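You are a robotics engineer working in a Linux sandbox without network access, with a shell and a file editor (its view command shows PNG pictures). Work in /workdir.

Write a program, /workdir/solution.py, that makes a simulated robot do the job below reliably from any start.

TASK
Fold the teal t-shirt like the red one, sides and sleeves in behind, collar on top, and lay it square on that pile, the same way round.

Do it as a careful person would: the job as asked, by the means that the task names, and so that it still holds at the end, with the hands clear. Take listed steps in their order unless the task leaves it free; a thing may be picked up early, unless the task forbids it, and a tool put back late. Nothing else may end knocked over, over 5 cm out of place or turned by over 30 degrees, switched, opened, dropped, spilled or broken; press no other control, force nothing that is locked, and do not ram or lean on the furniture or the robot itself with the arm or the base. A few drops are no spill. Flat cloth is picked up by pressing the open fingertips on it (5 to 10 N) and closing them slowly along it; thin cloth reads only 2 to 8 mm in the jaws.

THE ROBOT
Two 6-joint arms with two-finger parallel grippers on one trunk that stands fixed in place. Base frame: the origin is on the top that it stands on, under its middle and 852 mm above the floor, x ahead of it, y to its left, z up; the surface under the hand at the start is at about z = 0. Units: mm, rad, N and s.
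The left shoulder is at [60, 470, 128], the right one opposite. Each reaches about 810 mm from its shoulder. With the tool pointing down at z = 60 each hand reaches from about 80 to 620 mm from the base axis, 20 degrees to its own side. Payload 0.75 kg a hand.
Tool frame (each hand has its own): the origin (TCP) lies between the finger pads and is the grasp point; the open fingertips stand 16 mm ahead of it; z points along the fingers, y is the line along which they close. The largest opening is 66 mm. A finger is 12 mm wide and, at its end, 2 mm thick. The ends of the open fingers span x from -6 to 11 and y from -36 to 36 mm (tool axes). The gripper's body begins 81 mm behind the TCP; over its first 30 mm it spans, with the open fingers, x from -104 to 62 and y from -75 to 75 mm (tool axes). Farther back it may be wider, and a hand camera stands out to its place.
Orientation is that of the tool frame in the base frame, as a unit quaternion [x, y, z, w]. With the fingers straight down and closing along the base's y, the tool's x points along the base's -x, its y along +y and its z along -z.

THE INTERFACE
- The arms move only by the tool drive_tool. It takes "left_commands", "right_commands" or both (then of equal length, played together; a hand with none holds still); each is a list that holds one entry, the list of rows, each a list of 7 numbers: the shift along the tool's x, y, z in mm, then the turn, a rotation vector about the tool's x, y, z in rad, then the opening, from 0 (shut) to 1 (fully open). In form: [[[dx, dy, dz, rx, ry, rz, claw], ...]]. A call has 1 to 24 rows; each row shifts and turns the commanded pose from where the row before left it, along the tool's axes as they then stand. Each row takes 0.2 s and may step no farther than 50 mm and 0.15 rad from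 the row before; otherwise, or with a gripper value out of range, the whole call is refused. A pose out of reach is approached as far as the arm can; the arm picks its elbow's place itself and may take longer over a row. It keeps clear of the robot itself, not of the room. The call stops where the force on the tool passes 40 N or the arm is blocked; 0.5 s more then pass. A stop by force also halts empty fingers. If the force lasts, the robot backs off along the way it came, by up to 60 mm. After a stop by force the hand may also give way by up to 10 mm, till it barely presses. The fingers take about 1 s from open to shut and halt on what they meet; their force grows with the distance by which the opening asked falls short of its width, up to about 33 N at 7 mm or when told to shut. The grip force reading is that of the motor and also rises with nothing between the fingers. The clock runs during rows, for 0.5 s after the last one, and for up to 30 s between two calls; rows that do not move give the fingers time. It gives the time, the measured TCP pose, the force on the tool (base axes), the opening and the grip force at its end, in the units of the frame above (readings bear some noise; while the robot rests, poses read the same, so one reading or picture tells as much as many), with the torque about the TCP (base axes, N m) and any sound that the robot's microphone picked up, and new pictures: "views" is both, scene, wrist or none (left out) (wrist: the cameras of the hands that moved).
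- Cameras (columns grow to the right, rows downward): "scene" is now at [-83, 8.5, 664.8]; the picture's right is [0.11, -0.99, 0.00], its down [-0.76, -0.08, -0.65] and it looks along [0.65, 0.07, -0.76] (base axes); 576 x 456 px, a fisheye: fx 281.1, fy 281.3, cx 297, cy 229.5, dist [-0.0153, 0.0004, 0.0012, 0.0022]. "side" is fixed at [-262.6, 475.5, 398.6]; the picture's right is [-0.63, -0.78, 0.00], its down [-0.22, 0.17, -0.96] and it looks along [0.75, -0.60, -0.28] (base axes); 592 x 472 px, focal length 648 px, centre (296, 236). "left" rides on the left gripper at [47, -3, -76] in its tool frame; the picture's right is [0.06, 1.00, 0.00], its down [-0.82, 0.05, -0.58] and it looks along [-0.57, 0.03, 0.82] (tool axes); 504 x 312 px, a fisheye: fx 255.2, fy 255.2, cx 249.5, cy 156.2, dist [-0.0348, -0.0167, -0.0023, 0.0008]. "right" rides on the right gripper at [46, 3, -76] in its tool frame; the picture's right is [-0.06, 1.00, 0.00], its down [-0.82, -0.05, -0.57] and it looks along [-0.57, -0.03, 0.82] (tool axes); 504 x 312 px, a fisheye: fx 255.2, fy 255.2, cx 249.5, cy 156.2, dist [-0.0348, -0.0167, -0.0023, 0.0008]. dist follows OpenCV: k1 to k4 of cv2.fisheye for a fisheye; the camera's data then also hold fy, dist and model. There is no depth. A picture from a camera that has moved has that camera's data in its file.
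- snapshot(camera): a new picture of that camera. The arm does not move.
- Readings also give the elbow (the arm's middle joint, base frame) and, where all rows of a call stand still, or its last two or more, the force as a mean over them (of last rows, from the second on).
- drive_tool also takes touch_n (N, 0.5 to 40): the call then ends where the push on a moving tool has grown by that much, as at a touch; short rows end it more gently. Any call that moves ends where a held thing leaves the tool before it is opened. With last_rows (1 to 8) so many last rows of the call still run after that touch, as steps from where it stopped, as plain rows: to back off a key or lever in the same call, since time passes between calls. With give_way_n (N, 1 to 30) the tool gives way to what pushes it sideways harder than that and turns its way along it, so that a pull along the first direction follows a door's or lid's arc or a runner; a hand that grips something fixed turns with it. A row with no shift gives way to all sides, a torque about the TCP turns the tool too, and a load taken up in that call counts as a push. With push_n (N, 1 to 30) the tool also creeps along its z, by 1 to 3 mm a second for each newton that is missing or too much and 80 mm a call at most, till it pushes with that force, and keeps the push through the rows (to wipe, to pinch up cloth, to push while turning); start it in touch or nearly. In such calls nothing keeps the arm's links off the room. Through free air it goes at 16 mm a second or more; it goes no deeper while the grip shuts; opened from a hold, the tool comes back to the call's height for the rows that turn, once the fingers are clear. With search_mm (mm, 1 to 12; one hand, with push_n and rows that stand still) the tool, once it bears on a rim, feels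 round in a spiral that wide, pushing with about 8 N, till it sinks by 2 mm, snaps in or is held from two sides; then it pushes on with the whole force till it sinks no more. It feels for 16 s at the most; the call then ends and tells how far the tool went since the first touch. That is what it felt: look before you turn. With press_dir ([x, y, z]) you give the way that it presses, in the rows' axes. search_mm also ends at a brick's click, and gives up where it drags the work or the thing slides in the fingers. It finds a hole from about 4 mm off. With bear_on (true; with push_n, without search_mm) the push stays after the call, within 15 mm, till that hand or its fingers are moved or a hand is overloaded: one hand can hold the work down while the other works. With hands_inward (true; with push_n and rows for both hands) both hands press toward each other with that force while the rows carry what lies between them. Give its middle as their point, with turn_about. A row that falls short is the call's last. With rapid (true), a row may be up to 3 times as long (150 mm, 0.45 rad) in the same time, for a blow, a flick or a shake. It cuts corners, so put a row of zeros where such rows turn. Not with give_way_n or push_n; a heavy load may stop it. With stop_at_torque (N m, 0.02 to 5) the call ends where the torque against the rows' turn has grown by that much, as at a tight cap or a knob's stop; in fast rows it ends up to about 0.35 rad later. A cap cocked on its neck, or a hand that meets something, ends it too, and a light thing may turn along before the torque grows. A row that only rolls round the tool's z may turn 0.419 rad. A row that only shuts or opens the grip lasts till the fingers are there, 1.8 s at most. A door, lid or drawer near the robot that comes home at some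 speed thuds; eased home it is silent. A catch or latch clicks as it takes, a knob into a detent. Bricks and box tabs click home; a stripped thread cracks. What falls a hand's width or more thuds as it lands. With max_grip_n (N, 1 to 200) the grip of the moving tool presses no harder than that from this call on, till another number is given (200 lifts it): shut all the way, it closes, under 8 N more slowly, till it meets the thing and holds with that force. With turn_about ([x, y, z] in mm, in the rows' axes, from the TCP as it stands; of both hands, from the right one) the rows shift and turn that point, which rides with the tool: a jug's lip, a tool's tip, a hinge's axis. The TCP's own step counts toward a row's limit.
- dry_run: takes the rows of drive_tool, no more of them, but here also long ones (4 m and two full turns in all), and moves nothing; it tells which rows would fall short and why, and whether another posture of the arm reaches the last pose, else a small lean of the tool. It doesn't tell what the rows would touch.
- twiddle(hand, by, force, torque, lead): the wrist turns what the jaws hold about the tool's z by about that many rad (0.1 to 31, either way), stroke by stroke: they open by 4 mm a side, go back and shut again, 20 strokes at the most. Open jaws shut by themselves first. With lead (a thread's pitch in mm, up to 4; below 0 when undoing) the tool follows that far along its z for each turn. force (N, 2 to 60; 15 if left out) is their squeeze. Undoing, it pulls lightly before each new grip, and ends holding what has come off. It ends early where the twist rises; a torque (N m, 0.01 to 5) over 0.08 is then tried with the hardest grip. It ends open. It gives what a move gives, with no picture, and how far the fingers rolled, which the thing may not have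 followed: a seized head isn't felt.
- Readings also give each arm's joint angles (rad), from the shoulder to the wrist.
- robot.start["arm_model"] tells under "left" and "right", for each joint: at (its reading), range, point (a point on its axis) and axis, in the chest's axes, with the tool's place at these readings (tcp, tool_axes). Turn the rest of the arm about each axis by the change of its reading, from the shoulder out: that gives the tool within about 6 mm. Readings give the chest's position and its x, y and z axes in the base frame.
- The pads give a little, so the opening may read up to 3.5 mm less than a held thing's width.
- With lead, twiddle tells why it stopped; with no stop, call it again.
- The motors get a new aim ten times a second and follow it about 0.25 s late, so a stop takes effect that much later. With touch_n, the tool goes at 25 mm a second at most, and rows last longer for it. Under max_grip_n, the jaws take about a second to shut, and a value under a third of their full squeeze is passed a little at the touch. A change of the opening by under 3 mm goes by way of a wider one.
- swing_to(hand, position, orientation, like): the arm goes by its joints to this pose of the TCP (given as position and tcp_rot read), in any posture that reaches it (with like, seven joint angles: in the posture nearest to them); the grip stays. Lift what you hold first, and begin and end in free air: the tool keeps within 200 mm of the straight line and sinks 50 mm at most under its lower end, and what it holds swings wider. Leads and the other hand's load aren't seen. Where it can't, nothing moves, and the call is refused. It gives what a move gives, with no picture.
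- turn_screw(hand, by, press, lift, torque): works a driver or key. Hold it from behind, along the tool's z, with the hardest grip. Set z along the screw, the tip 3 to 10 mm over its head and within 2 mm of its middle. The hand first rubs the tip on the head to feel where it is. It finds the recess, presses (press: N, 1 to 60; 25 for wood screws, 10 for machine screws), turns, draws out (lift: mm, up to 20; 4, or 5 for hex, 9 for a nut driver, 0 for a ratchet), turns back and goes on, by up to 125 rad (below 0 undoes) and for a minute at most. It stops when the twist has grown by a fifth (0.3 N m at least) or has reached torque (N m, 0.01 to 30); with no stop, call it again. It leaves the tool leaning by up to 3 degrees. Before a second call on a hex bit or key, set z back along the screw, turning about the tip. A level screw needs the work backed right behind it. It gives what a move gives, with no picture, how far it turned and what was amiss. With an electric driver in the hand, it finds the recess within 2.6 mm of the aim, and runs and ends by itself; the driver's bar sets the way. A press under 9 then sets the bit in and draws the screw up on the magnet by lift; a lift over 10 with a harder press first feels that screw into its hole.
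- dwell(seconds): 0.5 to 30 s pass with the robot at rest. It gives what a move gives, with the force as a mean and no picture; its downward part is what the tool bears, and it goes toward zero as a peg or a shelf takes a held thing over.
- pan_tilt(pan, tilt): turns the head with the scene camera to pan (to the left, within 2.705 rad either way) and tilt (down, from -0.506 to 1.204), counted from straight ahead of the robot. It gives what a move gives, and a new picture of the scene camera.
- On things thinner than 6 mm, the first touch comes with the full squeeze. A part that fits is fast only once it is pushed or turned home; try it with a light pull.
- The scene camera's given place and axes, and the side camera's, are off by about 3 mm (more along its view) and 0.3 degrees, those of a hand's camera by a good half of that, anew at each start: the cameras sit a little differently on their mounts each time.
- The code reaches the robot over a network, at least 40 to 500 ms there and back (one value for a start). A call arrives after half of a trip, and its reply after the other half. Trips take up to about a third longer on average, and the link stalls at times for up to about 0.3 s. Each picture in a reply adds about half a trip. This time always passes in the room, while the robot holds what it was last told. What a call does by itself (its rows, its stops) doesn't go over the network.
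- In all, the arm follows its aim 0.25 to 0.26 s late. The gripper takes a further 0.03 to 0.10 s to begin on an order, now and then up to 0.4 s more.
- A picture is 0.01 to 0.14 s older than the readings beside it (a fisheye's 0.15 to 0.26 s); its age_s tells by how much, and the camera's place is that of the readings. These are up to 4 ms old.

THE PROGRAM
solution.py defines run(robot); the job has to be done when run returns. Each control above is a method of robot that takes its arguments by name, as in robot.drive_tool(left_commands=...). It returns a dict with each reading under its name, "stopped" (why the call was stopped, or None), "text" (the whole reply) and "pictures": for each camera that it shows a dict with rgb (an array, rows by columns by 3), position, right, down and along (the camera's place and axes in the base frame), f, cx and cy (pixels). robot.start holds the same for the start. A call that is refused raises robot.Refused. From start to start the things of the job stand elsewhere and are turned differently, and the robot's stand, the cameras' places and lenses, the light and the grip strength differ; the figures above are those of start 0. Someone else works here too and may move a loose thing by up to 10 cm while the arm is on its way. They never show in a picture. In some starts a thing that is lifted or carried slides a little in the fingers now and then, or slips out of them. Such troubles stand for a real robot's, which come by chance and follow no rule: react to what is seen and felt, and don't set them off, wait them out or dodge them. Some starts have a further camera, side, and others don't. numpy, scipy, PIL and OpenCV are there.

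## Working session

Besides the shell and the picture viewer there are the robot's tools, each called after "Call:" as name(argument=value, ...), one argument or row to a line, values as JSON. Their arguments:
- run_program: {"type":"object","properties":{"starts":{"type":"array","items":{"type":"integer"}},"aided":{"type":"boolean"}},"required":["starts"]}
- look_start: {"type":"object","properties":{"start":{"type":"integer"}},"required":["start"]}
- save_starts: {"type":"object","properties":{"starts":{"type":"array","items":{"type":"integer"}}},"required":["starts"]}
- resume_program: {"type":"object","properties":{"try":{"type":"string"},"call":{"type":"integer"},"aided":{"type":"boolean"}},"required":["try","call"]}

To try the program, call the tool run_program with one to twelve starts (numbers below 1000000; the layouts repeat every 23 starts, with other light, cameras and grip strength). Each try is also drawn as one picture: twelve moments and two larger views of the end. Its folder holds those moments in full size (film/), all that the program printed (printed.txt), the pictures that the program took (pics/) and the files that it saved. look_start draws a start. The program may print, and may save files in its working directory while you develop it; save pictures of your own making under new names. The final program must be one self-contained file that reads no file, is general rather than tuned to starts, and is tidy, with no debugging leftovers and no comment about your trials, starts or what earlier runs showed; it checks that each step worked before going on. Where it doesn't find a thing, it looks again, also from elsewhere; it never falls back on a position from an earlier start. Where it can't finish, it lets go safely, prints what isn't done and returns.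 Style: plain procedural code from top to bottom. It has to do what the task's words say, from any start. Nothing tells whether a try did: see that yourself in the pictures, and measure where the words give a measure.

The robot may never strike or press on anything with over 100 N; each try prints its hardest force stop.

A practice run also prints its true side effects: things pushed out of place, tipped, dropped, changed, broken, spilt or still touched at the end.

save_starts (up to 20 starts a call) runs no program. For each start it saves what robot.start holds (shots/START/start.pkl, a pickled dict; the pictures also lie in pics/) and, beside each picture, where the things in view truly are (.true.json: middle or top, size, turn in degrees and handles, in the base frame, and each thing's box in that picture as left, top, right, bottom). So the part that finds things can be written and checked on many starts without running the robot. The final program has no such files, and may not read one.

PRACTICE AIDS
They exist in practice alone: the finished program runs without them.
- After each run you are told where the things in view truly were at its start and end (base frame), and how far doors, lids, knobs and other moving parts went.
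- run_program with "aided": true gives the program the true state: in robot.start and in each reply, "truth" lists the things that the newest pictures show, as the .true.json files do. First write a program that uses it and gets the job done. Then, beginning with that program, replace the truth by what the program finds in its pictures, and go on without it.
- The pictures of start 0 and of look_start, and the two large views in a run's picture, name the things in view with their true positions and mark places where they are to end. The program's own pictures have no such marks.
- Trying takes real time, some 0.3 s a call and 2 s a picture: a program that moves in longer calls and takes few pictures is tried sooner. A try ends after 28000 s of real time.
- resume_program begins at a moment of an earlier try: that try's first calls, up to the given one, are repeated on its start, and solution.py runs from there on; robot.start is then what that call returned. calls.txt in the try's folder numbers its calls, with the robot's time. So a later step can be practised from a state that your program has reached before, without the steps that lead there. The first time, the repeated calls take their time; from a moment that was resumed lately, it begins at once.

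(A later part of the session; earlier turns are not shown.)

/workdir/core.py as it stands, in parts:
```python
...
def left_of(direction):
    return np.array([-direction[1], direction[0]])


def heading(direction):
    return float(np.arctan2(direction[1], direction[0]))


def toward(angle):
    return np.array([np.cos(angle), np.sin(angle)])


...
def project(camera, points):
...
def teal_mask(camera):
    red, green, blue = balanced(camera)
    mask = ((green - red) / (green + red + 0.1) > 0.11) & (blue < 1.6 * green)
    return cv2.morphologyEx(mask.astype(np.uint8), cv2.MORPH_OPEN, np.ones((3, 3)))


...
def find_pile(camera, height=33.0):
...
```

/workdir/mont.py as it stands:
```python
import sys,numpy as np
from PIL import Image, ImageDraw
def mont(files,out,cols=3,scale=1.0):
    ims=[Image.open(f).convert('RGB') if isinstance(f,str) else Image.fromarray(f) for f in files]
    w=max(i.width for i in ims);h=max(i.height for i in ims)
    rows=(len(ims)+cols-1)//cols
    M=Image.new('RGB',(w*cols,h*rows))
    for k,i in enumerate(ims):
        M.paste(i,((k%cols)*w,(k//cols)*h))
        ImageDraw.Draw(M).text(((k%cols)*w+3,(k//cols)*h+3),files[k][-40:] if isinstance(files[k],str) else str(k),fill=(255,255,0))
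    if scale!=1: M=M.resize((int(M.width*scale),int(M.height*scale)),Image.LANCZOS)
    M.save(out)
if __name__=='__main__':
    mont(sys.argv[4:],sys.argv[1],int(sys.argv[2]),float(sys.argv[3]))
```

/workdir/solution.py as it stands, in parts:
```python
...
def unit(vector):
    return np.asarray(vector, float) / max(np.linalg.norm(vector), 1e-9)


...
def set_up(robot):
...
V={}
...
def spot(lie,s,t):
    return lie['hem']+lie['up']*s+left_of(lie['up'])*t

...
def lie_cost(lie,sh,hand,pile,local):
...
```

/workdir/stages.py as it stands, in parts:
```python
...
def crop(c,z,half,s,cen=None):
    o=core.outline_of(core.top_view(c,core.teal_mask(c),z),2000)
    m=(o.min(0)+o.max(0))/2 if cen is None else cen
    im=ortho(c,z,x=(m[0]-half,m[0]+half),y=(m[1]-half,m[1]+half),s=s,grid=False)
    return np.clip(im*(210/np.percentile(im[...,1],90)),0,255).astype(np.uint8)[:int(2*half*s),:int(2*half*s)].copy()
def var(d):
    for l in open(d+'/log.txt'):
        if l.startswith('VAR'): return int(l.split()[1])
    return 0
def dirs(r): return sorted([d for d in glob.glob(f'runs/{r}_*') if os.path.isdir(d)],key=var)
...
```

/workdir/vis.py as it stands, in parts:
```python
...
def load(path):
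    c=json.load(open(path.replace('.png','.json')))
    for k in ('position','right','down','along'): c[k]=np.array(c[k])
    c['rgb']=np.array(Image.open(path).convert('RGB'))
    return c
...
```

View /workdir/runs/011_start0/film.png

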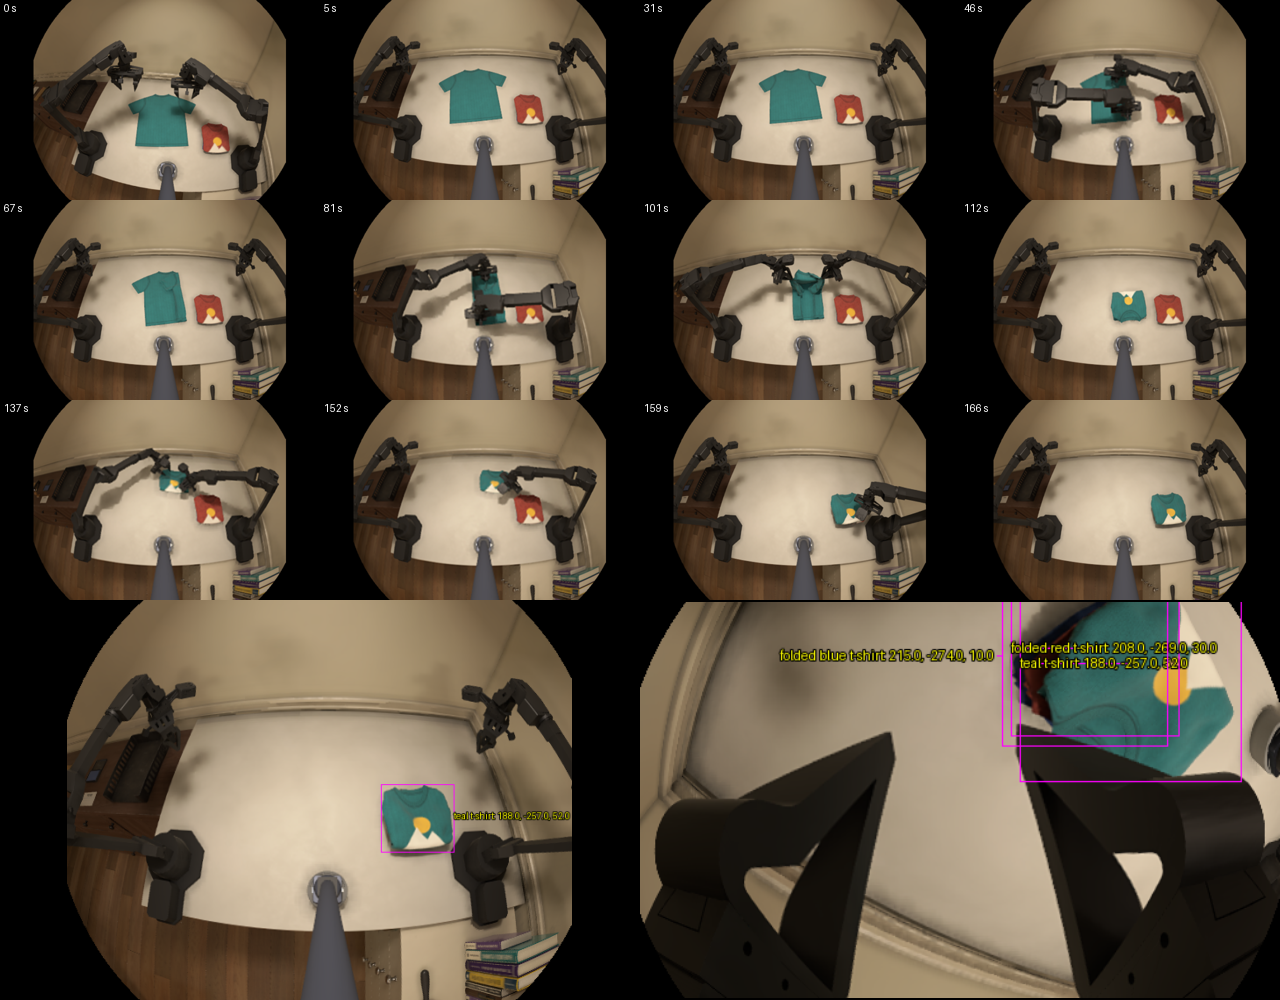

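```bash
cd /workdir && cat > sides.py <<'E'
import sys,glob,numpy as np,cv2,core
from stages import dirs,var
from vis import load
from mont import mont
idx=list(map(int,sys.argv[2].split(',')));ims=[]
for d in dirs(sys.argv[1]):
    F=sorted(glob.glob(d+'/pics/*_side.png'))[1:]
    if len(F)<=max(idx) or not F: continue
    if len(sys.argv)>4 and str(var(d)) not in sys.argv[4].split(','): continue
    for i in idx:
        c=load(F[i]);m=core.teal_mask(c);n,l,st,ce=cv2.connectedComponentsWithStats(cv2.dilate(m,np.ones((15,15))));k=1+np.argmax(st[1:,4])
        x,y,w,h=st[k,:4];r=int(max(w/2,h*.75)+12);cx,cy=x+w//2,y+h//2+5
        im=cv2.resize(cv2.getRectSubPix(c['rgb'],(2*r,int(4*r/3)),(float(cx),float(cy))),(375,250),interpolation=cv2.INTER_CUBIC)
        im=np.clip(im*(200/np.percentile(im[...,1],90)),0,255).astype(np.uint8)
        cv2.putText(im,f'v{var(d)} '+d[9:],(3,12),0,.45,(255,0,0));ims.append(im)
mont(ims,'m1.png',int(sys.argv[3]))
E
python3 sides.py 011 0,1,2,3 4 0,1,3,7,11
```

```text
(no output)
```

View /workdir/m1.png

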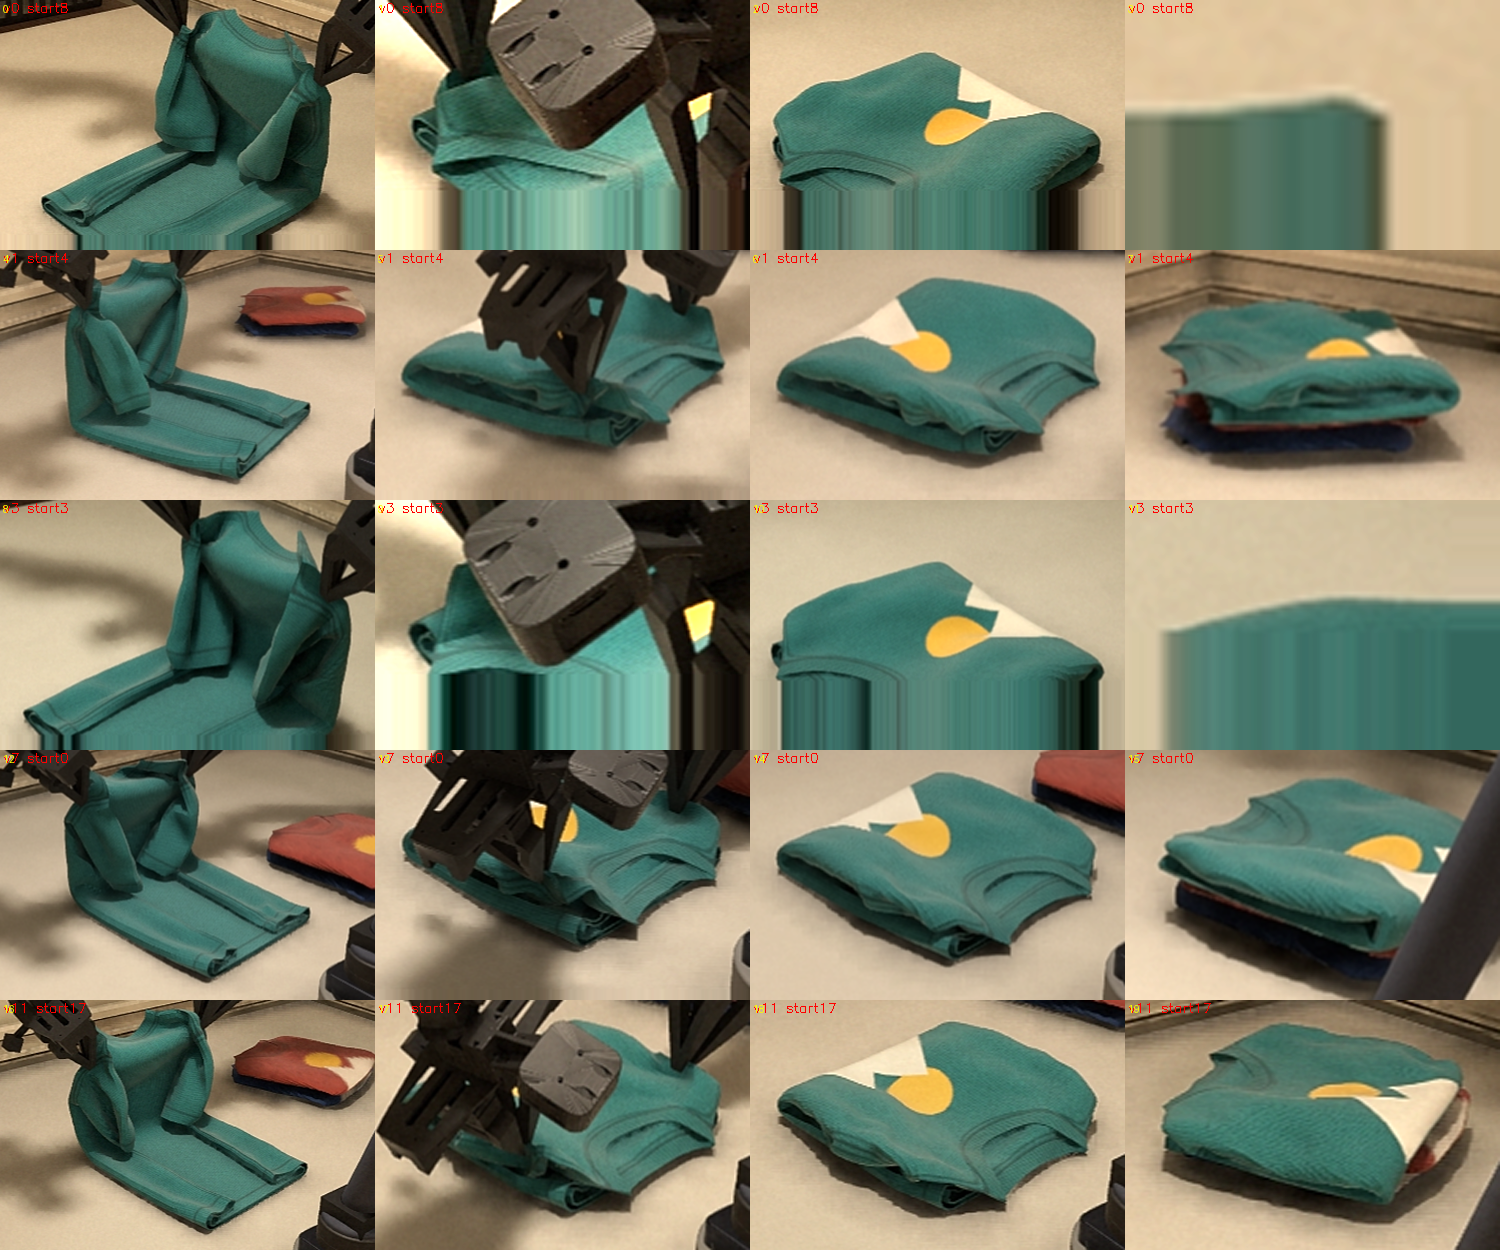

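```bash
cd /workdir && python3 - <<'E'
import glob,numpy as np,cv2,core,pickle
from stages import *
ims=[]
for d in dirs('011'):
    F=sorted(glob.glob(d+'/pics/*_side.png'))[1:]
    if not F: continue
    c=load(F[0]);u=project(c,np.array([185.,-35,10]))
    if not(0<u[1]<450): continue
    im=cv2.resize(cv2.getRectSubPix(c['rgb'],(200,104),(float(u[0]),float(u[1]))),(500,260),interpolation=cv2.INTER_CUBIC)
    im=np.clip(im*(250/np.percentile(im[...,1],90)),0,255).astype(np.uint8)
    t=crop(pickle.load(open(f'{d}/s1.pkl','rb'))[1]['scene'],7,210,130/210)[:,50:210]
    t=np.clip((t[...,1].astype(float)-np.median(t[80:180,60:100,1]))*5+128,0,255).astype(np.uint8)
    ims.append(np.hstack([im,np.dstack([t]*3)]))
mont(ims[:6],'m1.png',2)
E
```

```text
(no output)
```

View /workdir/m1.png

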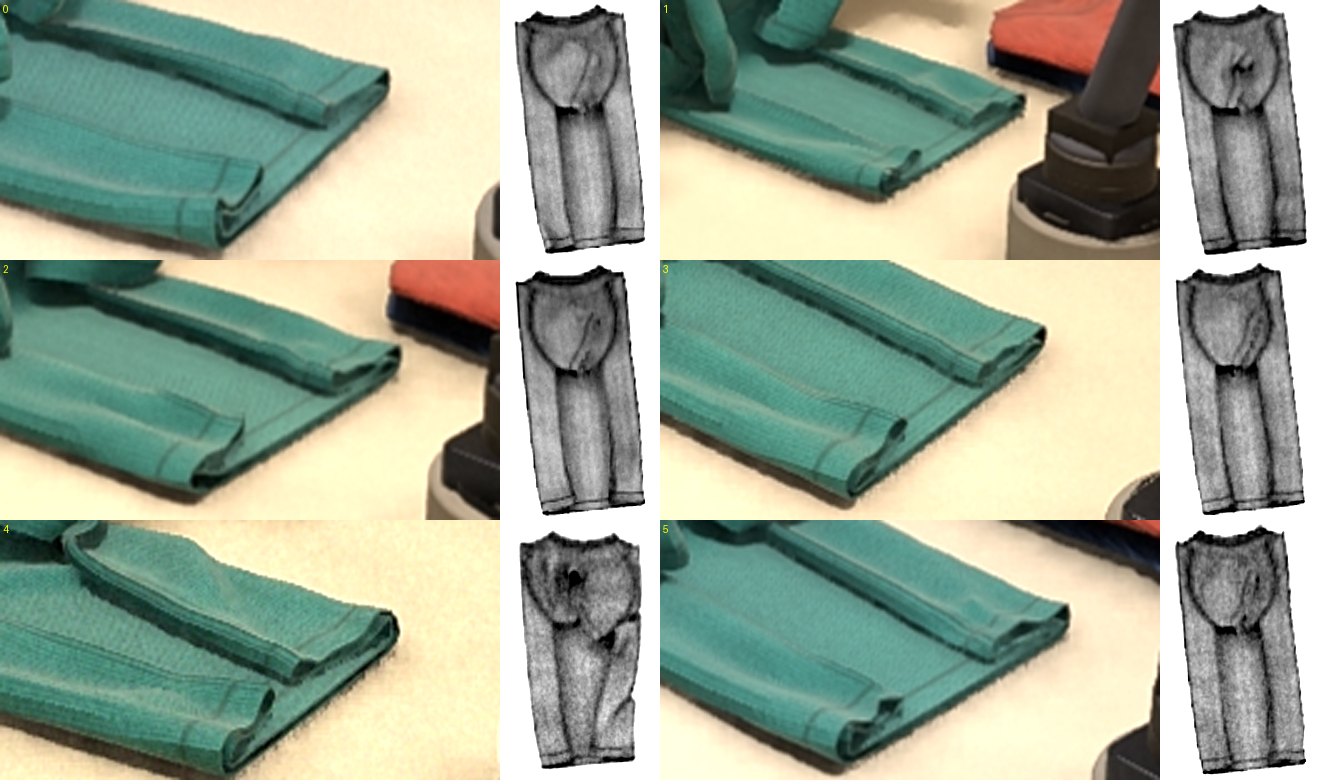

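```bash
cd /workdir && cat > an5.py <<'E'
import sys,pickle,numpy as np,os
from core import *
from stages import dirs,var
np.set_printoptions(precision=0,suppress=True,legacy='1.25',linewidth=200)
def tr(d,n):
    a,s,kw=pickle.load(open(f'{d}/{n}.pkl','rb'));T=a['left']['reply']['truth']
    return {k:next((t for t in T if k in t['name']),None) for k in ('teal','red','blue')},kw
if __name__=='__main__':
  for d in dirs(sys.argv[1]):
    if not os.path.exists(d+'/s4.pkl'): continue
    R=tr(d,'s3')[0]['red']
    if var(d)==0: print(R)
    for n in sys.argv[2].split(','):
        T,kw=tr(d,n);R=T['red'] or R
        u=toward(np.radians(R['turn']+90 if 'turn' in R else R['yaw_deg']+90));M=np.array([u,left_of(u)]).T;c=np.array(R['centre'][:2])
        C=(np.array(T['teal']['corners'])[:,:2]-c)@M
        C=C[np.argsort(np.arctan2(C[:,1],C[:,0]))]
        print(var(d),d[9:],n,'NR,FR,FL,NL',*C.round().astype(int),'neck',((np.array(T['teal']['neck'][:2])-c)@M).round(),'cen',((np.array(T['teal']['centre'][:2])-c)@M).round(),T['teal']['top_z'],'est',((kw['pile']['middle']-c)@M).round(),round(np.degrees(heading(kw['pile']['up']@M))))
E
python3 - <<'E'
from an5 import *
print(tr('runs/011_start0','s3')[0]['red'])
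E
```

```text
{'name': 'folded red t-shirt', 'centre': [209.0, -267.0, 30.0], 'size': [180.0, 199.0, 20.0], 'yaw': -91.0, 'tilt': 0, 'foot_top_z': [20.0, 41.0]}
```

```bash
cd /workdir && sed -i "s/R\['turn'\]+90 if 'turn' in R else R\['yaw_deg'\]+90/R['yaw']+90/; /if var(d)==0/d" an5.py && python3 an5.py 011 c2,s4; python3 stages.py 011 c1,c2
```

```text
0 start8 c2 NR,FR,FL,NL [-91 -60] [  69 -104] [84 86] [-80  97] neck [90. -6.] cen [-9. -2.] 81.0 est [-3. -0.] 1
0 start8 s4 NR,FR,FL,NL [-95 -80] [  68 -104] [96 72] [-80  97] neck [90. -7.] cen [-10.  -3.] 74.0 est [-3. -0.] 1
1 start4 c2 NR,FR,FL,NL [-47 -79] [ 82 -69] [ 67 111] [-107   93] neck [85. 23.] cen [-14.  14.] 101.0 est [ 4. 11.] 1
1 start4 s4 NR,FR,FL,NL [-74 -81] [ 81 -70] [ 66 111] [-108   93] neck [85. 23.] cen [-15.  14.] 78.0 est [ 4. 11.] 1
2 start1 c2 NR,FR,FL,NL [-76 -49] [ 94 -62] [ 86 115] [-91 107] neck [98. 32.] cen [-3. 20.] 79.0 est [17. 19.] -2
2 start1 s4 NR,FR,FL,NL [-80 -73] [ 93 -64] [ 85 114] [-92 106] neck [97. 30.] cen [-4. 19.] 77.0 est [17. 18.] -2
3 start3 c2 NR,FR,FL,NL [-84 -61] [ 93 -84] [89 92] [-91  94] neck [84. -3.] cen [-8.  1.] 99.0 est [3. 3.] 0
3 start3 s4 NR,FR,FL,NL [-86 -84] [ 92 -85] [88 92] [-92  94] neck [84. -3.] cen [-9. -0.] 75.0 est [3. 3.] 0
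4 start21 c2 NR,FR,FL,NL [-80 -59] [ 91 -87] [101  87] [-79 100] neck [101.  -2.] cen [2. 5.] 81.0 est [11. 13.] 0
4 start21 s4 NR,FR,FL,NL [-85 -77] [ 91 -87] [102  87] [-78 100] neck [100.  -3.] cen [1. 4.] 80.0 est [11. 13.] 0
5 start2 c2 NR,FR,FL,NL [-64 -76] [ 79 -81] [83 98] [-91 101] neck [86. 12.] cen [-12.  11.] 99.0 est [2. 7.] 1
5 start2 s4 NR,FR,FL,NL [-86 -74] [ 79 -81] [83 98] [-92 101] neck [86. 12.] cen [-13.  11.] 74.0 est [2. 7.] 1
6 start16 c2 NR,FR,FL,NL [-52 -82] [104 -52] [ 83 100] [-94 106] neck [82. 24.] cen [-9. 13.] 86.0 est [5. 8.] 1
6 start16 s4 NR,FR,FL,NL [-71 -86] [104 -53] [ 82 100] [-95 105] neck [82. 24.] cen [-10.  12.] 76.0 est [5. 8.] 1
7 start0 c2 NR,FR,FL,NL [-69 -77] [ 78 -65] [ 71 105] [-102  100] neck [80. 21.] cen [-19.  13.] 95.0 est [3. 3.] 0
7 start0 s4 NR,FR,FL,NL [-91 -78] [ 78 -66] [ 70 105] [-103   99] neck [79. 20.] cen [-20.  12.] 71.0 est [3. 3.] 0
8 start10 c2 NR,FR,FL,NL [-79 -54] [ 91 -93] [108  85] [-68 101] neck [101.   5.] cen [4. 5.] 84.0 est [ 6. 12.] 2
8 start10 s4 NR,FR,FL,NL [-83 -73] [ 89 -94] [108  85] [-68 101] neck [101.   3.] cen [3. 5.] 77.0 est [ 6. 12.] 2
9 start20 c2 NR,FR,FL,NL [-58 -87] [ 78 -97] [90 95] [-91  90] neck [90.  5.] cen [-6.  3.] 97.0 est [-0.  1.] 1
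9 start20 s4 NR,FR,FL,NL [-83 -88] [ 76 -98] [89 95] [-92  90] neck [89.  4.] cen [-8.  3.] 75.0 est [-0.  1.] 1
10 start19 c2 NR,FR,FL,NL [-66 -95] [ 85 -94] [93 80] [-87  89] neck [ 88. -11.] cen [-9. -5.] 79.0 est [-1.  3.] 1
10 start19 s4 NR,FR,FL,NL [-92 -90] [ 85 -95] [93 80] [-88  89] neck [ 87. -11.] cen [-9. -5.] 79.0 est [-1.  3.] 1
11 start17 c2 NR,FR,FL,NL [-78 -45] [ 77 -72] [ 91 122] [-77 120] neck [100.  27.] cen [-1. 31.] 97.0 est [16. 21.] -4
11 start17 s4 NR,FR,FL,NL [-85 -52] [ 77 -72] [ 91 123] [-76 120] neck [100.  28.] cen [-1. 31.] 72.0 est [16. 21.] -4
```

View /workdir/m1.png

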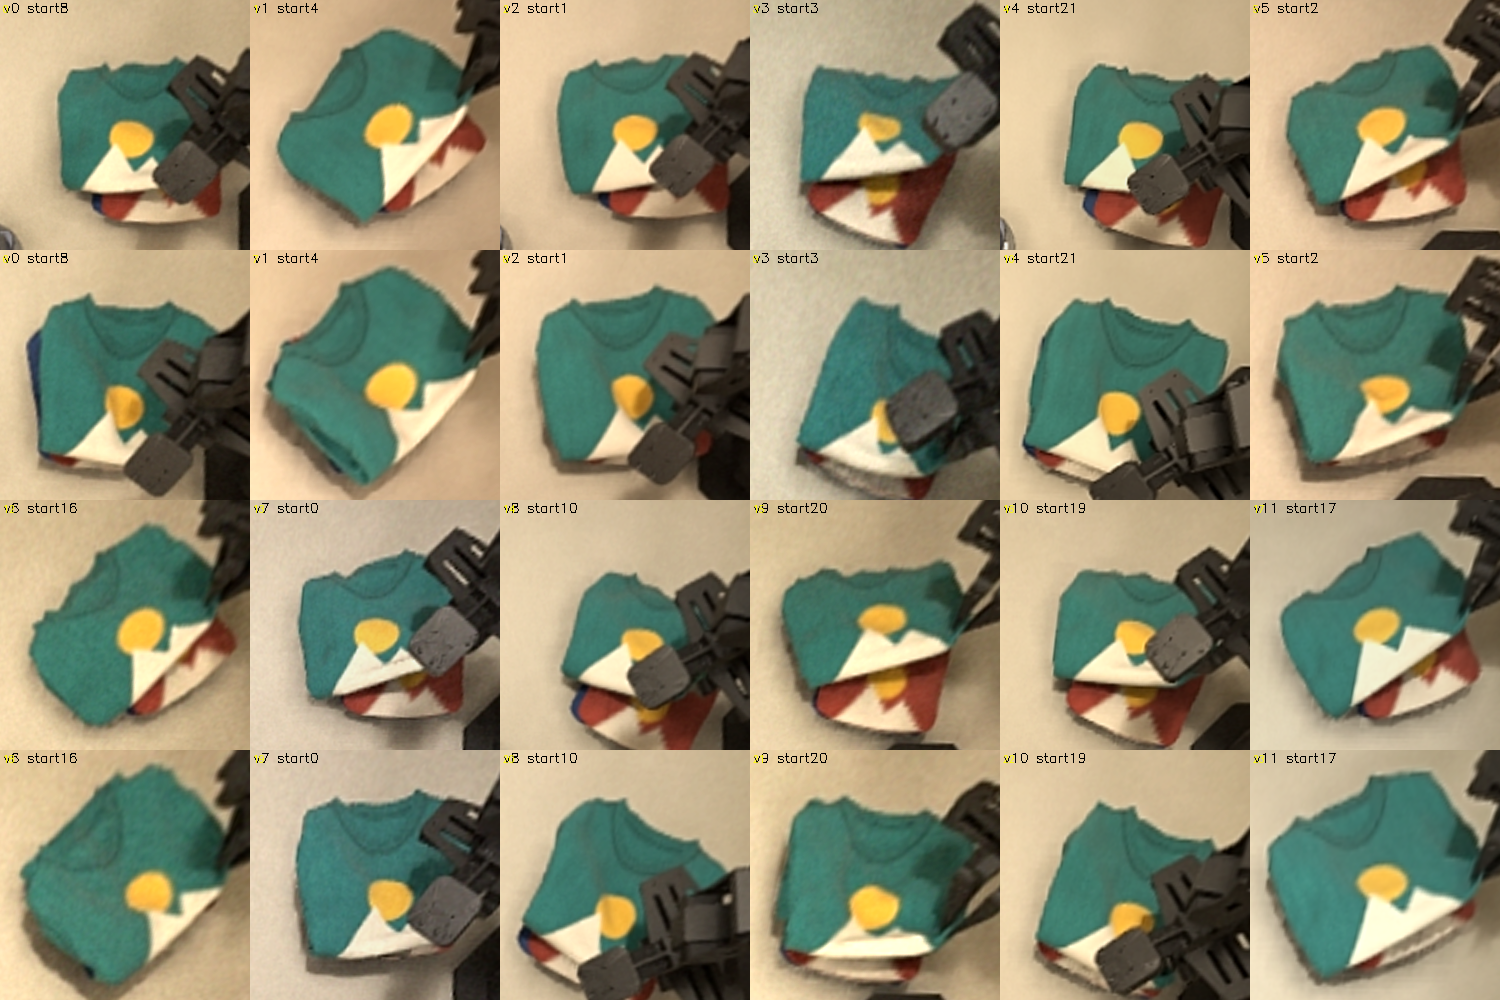

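```bash
cd /workdir && cat > an6.py <<'E'
from an5 import *
for d in dirs(sys.argv[1]):
    if not os.path.exists(d+'/s4.pkl'): continue
    R0=tr(d,'s1')[0]['red'];o=[]
    for n in ('s3','c0','c1','c2','s4'):
        if not os.path.exists(f'{d}/{n}.pkl'): continue
        R=tr(d,n)[0]['red']
        o.append(None if R is None else np.r_[np.array(R['centre'][:2])-R0['centre'][:2],R['yaw']-R0['yaw']].astype(int))
    print(var(d),d[9:],*o)
E
python3 an6.py 011; python3 - <<'E'
from an5 import *
E={}
for r in ('010','011'):
  for d in dirs(r):
    if not os.path.exists(d+'/s1.pkl'): continue
    R=tr(d,'s1')[0]['red'];c=pickle.load(open(d+'/s1.pkl','rb'))[1]['scene']
    u=toward(np.radians(R['yaw']+90));M=np.array([u,left_of(u)]).T
    for h in (24,27,30,33):
        p=find_pile(c,h);E.setdefault(h,[]).append(np.r_[(p['middle']-R['centre'][:2])@M,np.degrees(heading(p['up']@M)),p['length'],p['width']])
np.set_printoptions(precision=1)
for h in E: print(h,np.mean(E[h],0),np.std(E[h],0))
E
```

```text
0 start8 [ -7 -22  -7] [ -7 -22  -7] [ -7 -22  -7] [ -7 -22  -7] [ -7 -22  -7]
1 start4 [0 0 0] [0 0 0] [0 0 0] [ 1 -4  1] [ 1 -4  1]
2 start1 [ -4 -12  -4] [ -4 -12  -4] [ -7 -17  -3] [-14 -28  -1] [-14 -27  -1]
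3 start3 [0 0 0] [0 0 0] [0 0 0] [0 0 0] [0 0 0]
4 start21 [ -4 -15  -7] [ -4 -15  -7] [-12 -22  -6] [-12 -22  -6] [-12 -22  -6]
5 start2 [0 0 0] [0 0 0] [0 0 0] [0 0 0] [0 0 0]
6 start16 [0 0 0] [0 0 0] [0 0 0] [ 0 -5  1] [ 0 -5  1]
7 start0 [0 0 0] [0 0 0] [0 0 0] [-1 -2  1] [-1 -2  1]
8 start10 [ -2 -16  -4] [ -2 -16  -4] [ -9 -20  -4] [-13 -22  -5] [-13 -22  -5]
9 start20 [0 0 0] [0 0 0] [0 0 0] [0 0 0] [0 0 0]
10 start19 [0 0 0] [0 0 0] [0 0 0] [0 0 0] [0 0 0]
11 start17 [0 0 0] [0 0 0] [ 0 -2  1] [ -3 -19   6] [ -3 -19   6]
24 [  6.1  -0.8   1.  184.4 174.2] [2.7 2.3 0.7 1.4 2.7]
27 [  4.5   0.7   1.  183.6 173.3] [2.5 2.2 0.8 1.3 2.8]
30 [  3.    2.1   1.  182.6 172.5] [2.5 2.3 0.7 1.4 2.7]
33 [  1.5   3.5   1.  181.8 171.7] [2.6 2.6 0.8 1.3 2.7]
```

```bash
cd /workdir && cat > scenes.py <<'E'
import sys,glob
from stages import *
ims=[]
for d in sys.argv[3:]:
    F=sorted(glob.glob(f'runs/{d}/pics/*_scene.png'))[int(sys.argv[1]):int(sys.argv[2])]
    for f in F:
        im=crop(load(f),6,260,.48);cv2.putText(im,d+' '+f[-13:-10],(3,22),0,.4,(0,0,0));ims.append(im)
mont(ims,'m1.png',6)
E
python3 scenes.py 3 9 011_start16 011_start20 011_start10; grep -vE "TRUTH|calib|^ |^\{" runs/011_start16/log.txt | sed -n 5,32p | cut -c1-170
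```

```text
bring 61.750601987548976 {'hem': array([190.,  70.]), 'up': array([ 0.99, -0.15])} (0.0, 0.15884047164740878)
35 run2/bring | l [494 163  30] e[ 3 -2  7] F[ 5 -3  6] w44.2 | r [ 494 -167   30] e[ 3 -1  9] F[5 3 6] w44.7 
37 run2/bring | l [494 163   0] e[ 2 -1  3] F[ 8 -5  7] w44.2 | r [ 494 -167    0] e[ 2 -1  3] F[4 4 6] w44.7 
38 run2/bring | l [506 189  -2] e[-2 -9  4] F[ 16 -15  11] w44.2 | r [ 457 -137   -2] e[ 7 -3  4] F[18 11 10] w44.2 
40 run2/bring | l [506 189  60] e[ -3   0 -12] F[-3  2 -8] w44.2 | r [ 457 -137   60] e[ -2  -2 -11] F[-2 -2 -8] w44.7 
43 run2/look | l [320 410 230] e[ 3 -1  0] F[12 -3  5] w40.7 | r [ 320 -410  230] e[ 1 -1  0] F[13  4  6] w39.8 
48 side_fold/pinch | r [ 442 -200   90] e[-3 -4  2] F[-13 -10  -1] w34.2 | l [ 214 -117   90] e[4 1 1] F[-6 27 -5] w33.5 
49 side_fold/pinch | r [ 442 -200   23] e[2 1 6] F[4 3 6] w34.2 | l [ 214 -117   23] e[3 0 1] F[-9 32 -4] w33.5 
51 side_fold/pinch | r [ 442 -200   -2] e[-1  0  2] F[ 5  4 11] w34.3 | l [ 214 -117   -2] e[2 1 6] F[-7 26  9] w33.7 
53 side_fold/pinch | r [ 444 -185   -6] e[ 1 -3  6] F[-13 -13  12] w3.4 | l [ 215 -102   -2] e[ 2 -3  5] F[  7 -28  14] w4.3 
58 run2/side_fold | r [463  19  15] e[ 2 -3  5] F[-12 -16   0] w2.4 | l [225  -3  11] e[ 2 -2  4] F[-2  4  2] w4.1 
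61 run2/side_fold | r [467  59  70] e[ 0 -2 -2] F[-1 -3 -8] w24.4 | l [229  37  70] e[-1  1 -6] F[-1  2 -8] w24.1 
65 run2/look | l [320 410 230] e[-2 -1 -4] F[ 2 -1 -7] w40.5 | r [ 320 -410  230] e[ 0  3 -1] F[10  4  2] w39.9 
bring 121.80756094007631 {'hem': array([130., -50.]), 'up': array([1. , 0.1])} (4.442040595228718, 14.442040595228718)
70 run2/bring | l [256 -48  30] e[ 3 -2  7] F[ 2 -6  6] w45.4 | r [506 -53  30] e[ 2 -1  4] F[-22 -20  -2] w44.7 
72 run2/bring | l [256 -48   0] e[2 0 4] F[-1  5  6] w45.4 | r [506 -53   0] e[ 0 -2  6] F[-20 -21   6] w44.7 
74 run2/bring | l [ 191 -109   -1] e[9 1 5] F[-6 28  4] w45.2 | r [440 -84   1] e[7 1 2] F[18 16 10] w44.2 
75 run2/bring | l [ 191 -109   60] e[  5   2 -15] F[-2  5 -8] w45.4 | r [440 -84  60] e[ -1  -3 -12] F[-2 -3 -9] w44.7 
80 run2/look | l [320 410 230] e[-2 -2 -5] F[-4 -1 -9] w40.3 | r [ 320 -410  230] e[2 0 1] F[12  3  5] w40.0 
84 side_fold/pinch | l [375 177  90] e[-3  2  2] F[-9 10 -1] w34.2 | r [146  99  90] e[ 2 -2  2] F[ -2 -29  -5] w34.9 
86 side_fold/pinch | l [375 177  23] e[ 2 -3  6] F[ 4 -2  6] w34.2 | r [146  99  23] e[ 1 -2 -1] F[ -3 -32  -3] w34.9 
88 side_fold/pinch | l [375 177  -2] e[ 0 -1  3] F[ 5 -5 12] w34.2 | r [146  99  -2] e[ 1 -1  5] F[ -5 -30   8] w35.1 
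90 side_fold/pinch | l [376 162  -5] e[0 3 6] F[-11  12  11] w2.2 | r [147  84  -3] e[1 4 7] F[ 3 29 16] w2.2 
94 run2/side_fold | l [392  -4  15] e[0 1 5] F[-13  18  -1] w2.2 | r [154  12  11] e[ 2  0 -4] F[ 2 18  1] w2.2 
96 run2/side_fold | l [396 -44  70] e[ 1  1 -3] F[-2  4 -8] w23.9 | r [158 -27  70] e[ 1 -3 -8] F[ 0 -2 -9] w24.4 
101 run2/look | l [320 410 230] e[-2  1  0] F[12 -3  6] w40.0 | r [ 320 -410  230] e[-3 -1  2] F[-10  -1  -9] w40.2 
SAVED s1 at 100.7
104 collar_fold/pinch | l [449  75  90] e[1 2 3] F[-18  15  -4] w30.1 | r [ 453 -112   90] e[-1 -2  3] F[-15 -14  -3] w30.5 
```

View /workdir/m1.png

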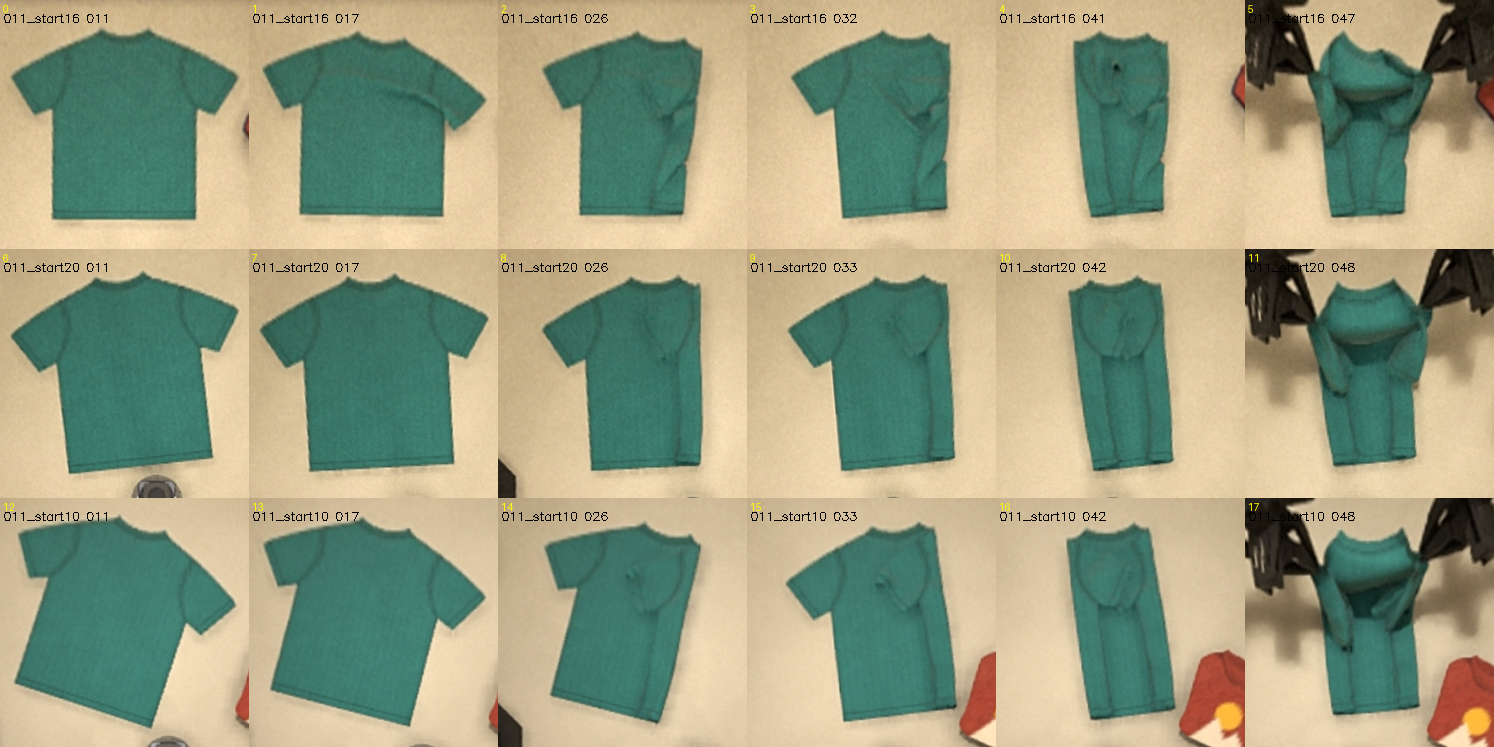

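```bash
cd /workdir && python3 - <<'E'
import pickle,json,numpy as np
G={};exec(open('solution.py').read(),G);globals().update(G)
for n in range(23):
    s=pickle.load(open(f'shots/{n}/start.pkl','rb'))
    class R: start=s
    set_up(R)
    T=json.load(open(f'shots/{n}/pics/000_scene.true.json'))
    T=T if isinstance(T,list) else T['things']
    t=[x for x in T if 'teal' in x['name']][0];oc=np.array(t['own_corners'])[:,:2];hem=oc[:2].mean(0);up=unit(np.array(t['neck'][:2])-hem)
    L=[(0,150),(232,151),(220,190),(301,238),(360,127),(395,50),(378,0)];L=np.array(L+[(a,-b) for a,b in L[::-1]],float)
    local=np.vstack([np.linspace(a,b,8) for a,b in zip(L,np.roll(L,1,0))])
    sh={'hem':hem,'up':up,'width':300,'span':470,'cuff':298};pile=find_pile(s['pictures']['scene'])
    now=lie_cost(sh,sh,'right',pile,local)[0]
    lies=[{'hem':np.array([x,y],float),'up':toward(a)} for x in range(120,200,10) for y in range(-50,200,10) for a in np.arange(-.3,.31,.05)]
    g=min(lies,key=lambda l:lie_cost(l,sh,'right',pile,local)[1]+0.03*sum(np.linalg.norm(spot(l,s,0)-spot(sh,s,0)) for s in (0,400)))
    print(n,hem.round(),round(heading(up),2),round(now),*([(spot(g,*p)-spot(sh,*p)).round() for p in ((0,0),(300,165),(300,-165))] if now>=8 else []))
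E
```

```text
Traceback (most recent call last):
  File "<stdin>", line 13, in <module>
  File "<string>", line 510, in lie_cost
KeyError: 'seq'
```

```bash
cd /workdir && cat > an7.py <<'E'
import pickle,json,numpy as np
G={};exec(open('solution.py').read(),G);globals().update(G);V['seq']=0
for n in range(23):
    s=pickle.load(open(f'shots/{n}/start.pkl','rb'))
    class R: start=s
    set_up(R)
    T=json.load(open(f'shots/{n}/pics/000_scene.true.json'))
    T=T if isinstance(T,list) else T['things']
    t=[x for x in T if 'teal' in x['name']][0];oc=np.array(t['own_corners'])[:,:2];hem=oc[:2].mean(0);up=unit(np.array(t['neck'][:2])-hem)
    L=[(0,150),(232,151),(220,190),(301,238),(360,127),(395,50),(378,0)];L=np.array(L+[(a,-b) for a,b in L[::-1]],float)
    local=np.vstack([np.linspace(a,b,8) for a,b in zip(L,np.roll(L,1,0))])
    sh={'hem':hem,'up':up,'width':300,'span':470,'cuff':298};pile=find_pile(s['pictures']['scene'])
    now=lie_cost(sh,sh,'right',pile,local)[0]
    lies=[{'hem':np.array([x,y],float),'up':toward(a)} for x in range(120,200,10) for y in range(-50,200,10) for a in np.arange(-.3,.31,.05)]
    g=min(lies,key=lambda l:lie_cost(l,sh,'right',pile,local)[1]+0.03*sum(np.linalg.norm(spot(l,s,0)-spot(sh,s,0)) for s in (0,400)))
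    print(n,hem.round(),round(heading(up),2),round(now),*([(spot(g,*p)-spot(sh,*p)).round() for p in ((0,0),(300,165),(300,-165))] if now>=8 else []))
E
python3 an7.py; grep -h "^{'hem'" runs/011*/log.txt | grep lopsided | sed 's/.*length/length/; s/\(\.[0-9]\)[0-9]*/\1/g'
```

```text
0 [140.  44.] 0.12 10 [ 0. 26.] [13.  7.] [-9.  5.]
1 [142. 170.] -0.29 0
2 [164.  95.] 0.15 1
3 [115. 125.] -0.1 0
4 [65. 22.] -0.03 114 [65. 48.] [76. 25.] [52. 26.]
5 [128. 147.] -0.16 0
6 [126.  80.] 0.04 0
7 [148.  42.] -0.01 13 [ 2. 28.] [15.  0.] [-14.   2.]
8 [193.  92.] 0.03 0
9 [168.  60.] -0.02 0
10 [122. 179.] -0.32 24 [ 18. -19.] [ 8. 21.] [46. 11.]
11 [147.  46.] 0.22 14 [-7. 24.] [9. 5.] [-15.   0.]
12 [56. 82.] 0.13 81 [ 74. -12.] [59.  6.] [81. 10.]
13 [210. 113.] -0.1 13 [-20. -23.] [-35.   7.] [-2.  6.]
14 [104.  48.] 0.09 11 [26. 22.] [33. 11.] [20. 10.]
15 [186.  54.] 0.16 11 [-6. 26.] [ 6. 10.] [-13.   8.]
16 [200.  -2.] -0.01 68 [-20.  82.] [ 0. 37.] [-47.  40.]
17 [120. 150.] -0.19 7
18 [136.  90.] -0.08 0
19 [142. 131.] -0.11 0
20 [78. 33.] 0.11 51 [52. 37.] [64. 19.] [43. 17.]
21 [76. 56.] -0.0 61 [54. 14.] [62. -1.] [46. -1.]
22 [148.  94.] -0.02 0
length': 397.6, 'span': 470.4, 'lopsided': 1.1, 'width': 298.8, 'cuff': 298.7}
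length': 396.5, 'span': 470.8, 'lopsided': 1.1, 'width': 298.3, 'cuff': 292.7}
length': 396.8, 'span': 471.4, 'lopsided': 1.1, 'width': 298.4, 'cuff': 294.6}
length': 395.2, 'span': 469.3, 'lopsided': 1.5, 'width': 298.5, 'cuff': 291.6}
length': 395.0, 'span': 465.0, 'lopsided': 1.0, 'width': 297.3, 'cuff': 298.0}
length': 374.7, 'span': 458.1, 'lopsided': 9.5, 'width': 298.2, 'cuff': 275.2}
length': 393.6, 'span': 468.5, 'lopsided': 1.0, 'width': 297.7, 'cuff': 294.8}
length': 399.5, 'span': 470.5, 'lopsided': 1.0, 'width': 300.2, 'cuff': 297.1}
length': 395.4, 'span': 470.3, 'lopsided': 1.0, 'width': 300.3, 'cuff': 301.7}
length': 397.7, 'span': 471.7, 'lopsided': 0.8, 'width': 299.8, 'cuff': 298.8}
length': 395.0, 'span': 469.6, 'lopsided': 0.9, 'width': 300.7, 'cuff': 301.8}
length': 396.7, 'span': 471.0, 'lopsided': 0.8, 'width': 299.6, 'cuff': 297.7}
length': 397.0, 'span': 466.7, 'lopsided': 1.0, 'width': 299.0, 'cuff': 298.2}
length': 397.1, 'span': 469.3, 'lopsided': 0.9, 'width': 299.1, 'cuff': 297.7}
length': 393.3, 'span': 467.2, 'lopsided': 1.0, 'width': 297.9, 'cuff': 299.8}
length': 393.5, 'span': 464.7, 'lopsided': 1.1, 'width': 297.8, 'cuff': 298.7}
length': 394.5, 'span': 468.1, 'lopsided': 1.0, 'width': 298.8, 'cuff': 299.2}
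```

```bash
cd /workdir && for d in runs/011_start*; do echo $d $(grep -o "'top_z': [0-9]*" $d/log.txt | cut -d' ' -f2) / $(grep -E "^(left|right) \[" $d/log.txt | awk '{print substr($NF,1,4)}'); done; python3 stages.py 011 s3 250; python3 - <<'E'
import pickle
a,s,kw=pickle.load(open('/workdir/runs/011_start0/c0.pkl','rb'))
r=a['left']['reply'];print({k:v for k,v in r.items() if k not in('truth',)})
E
```

```text
runs/011_start0 20 23 40 34 135 115 95 71 / 0.25 0.23
runs/011_start1 21 30 43 40 138 109 79 77 / 0.27 0.27
runs/011_start10 21 24 39 35 140 113 84 77 / 0.30 0.24
runs/011_start16 32 36 46 37 137 111 86 76 / 0.28 0.24
runs/011_start17 21 25 40 35 134 116 97 72 / 0.28 0.24
runs/011_start19 21 26 41 37 129 101 79 79 / 0.28 0.26
runs/011_start2 20 25 49 35 137 119 99 74 / 0.32 0.22
runs/011_start20 21 23 43 35 136 116 97 75 / 0.23 0.21
runs/011_start21 21 25 41 37 136 109 81 80 / 0.23 0.23
runs/011_start3 21 23 38 36 139 119 99 75 / 0.26 0.23
runs/011_start4 21 22 46 39 140 119 101 78 / 0.30 0.24
runs/011_start8 21 20 39 36 137 110 81 74 / 0.27 0.24
{'stopped': None, 'text': "clock: 156.3\nleft_position: [313.6, 404.6, 248.4]\nleft_tcp_rot: [0.383, 0.923, -0.026, 0.014]\nleft_contact_force: [4.9, -2.2, 0.9]\nleft_ft_torque: [-0.08, -0.17, 0.0]\nleft_width: 40.3\nleft_grip_force: 0.1\nleft_joint angles: [0.211, -0.333, 0.0, 1.848, 0.054, 1.607, -0.572]\nleft_elbow: [19.0, 479.2, 430.9]\nright_position: [204.6, -249.9, 137.7]\nright_tcp_rot: [0.898, -0.438, -0.037, 0.005]\nright_contact_force: [7.4, 10.4, 1.4]\nright_ft_torque: [-0.37, 0.19, 0.1]\nright_width: 3.3\nright_grip_force: 32.7\nright_joint angles: [0.937, -0.25, 0.0, 2.149, 0.073, 1.267, -1.321]\nright_elbow: [50.0, -483.0, 433.1]\nright joints allow a turn about the tool's z of: [4.363, -1.745]\nchest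 position: [-0.1, -0.1, 128.1]\nchest axes: [[1.0, 0.0, 0.0], [0.0, 1.0, 0.0], [0.0, 0.0, 1.0]]\nhead pan, tilt: [0.0, 1.052]", 'clock': 156.3, 'left_position': [313.6, 404.6, 248.4], 'left_tcp_rot': [0.383, 0.923, -0.026, 0.014], 'left_contact_force': [4.9, -2.2, 0.9], 'left_ft_torque': [-0.08, -0.17, 0.0], 'left_width': 40.3, 'left_grip_force': 0.1, 'left_joint angles': [0.211, -0.333, 0.0, 1.848, 0.054, 1.607, -0.572], 'left_elbow': [19.0, 479.2, 430.9], 'right_position': [204.6, -249.9, 137.7], 'right_tcp_rot': [0.898, -0.438, -0.037, 0.005], 'right_contact_force': [7.4, 10.4, 1.4], 'right_ft_torque': [-0.37, 0.19, 0.1], 'right_width': 3.3, 'right_grip_force': 32.7, 'right_joint angles': [0.937, -0.25, 0.0, 2.149, 0.073, 1.267, -1.321], 'right_elbow': [50.0, -483.0, 433.1], "right joints allow a turn about the tool's z of": [4.363, -1.745], 'chest position': [-0.1, -0.1, 128.1], 'chest axes': [[1.0, 0.0, 0.0], [0.0, 1.0, 0.0], [0.0, 0.0, 1.0]], 'head pan, tilt': [0.0, 1.052]}
```

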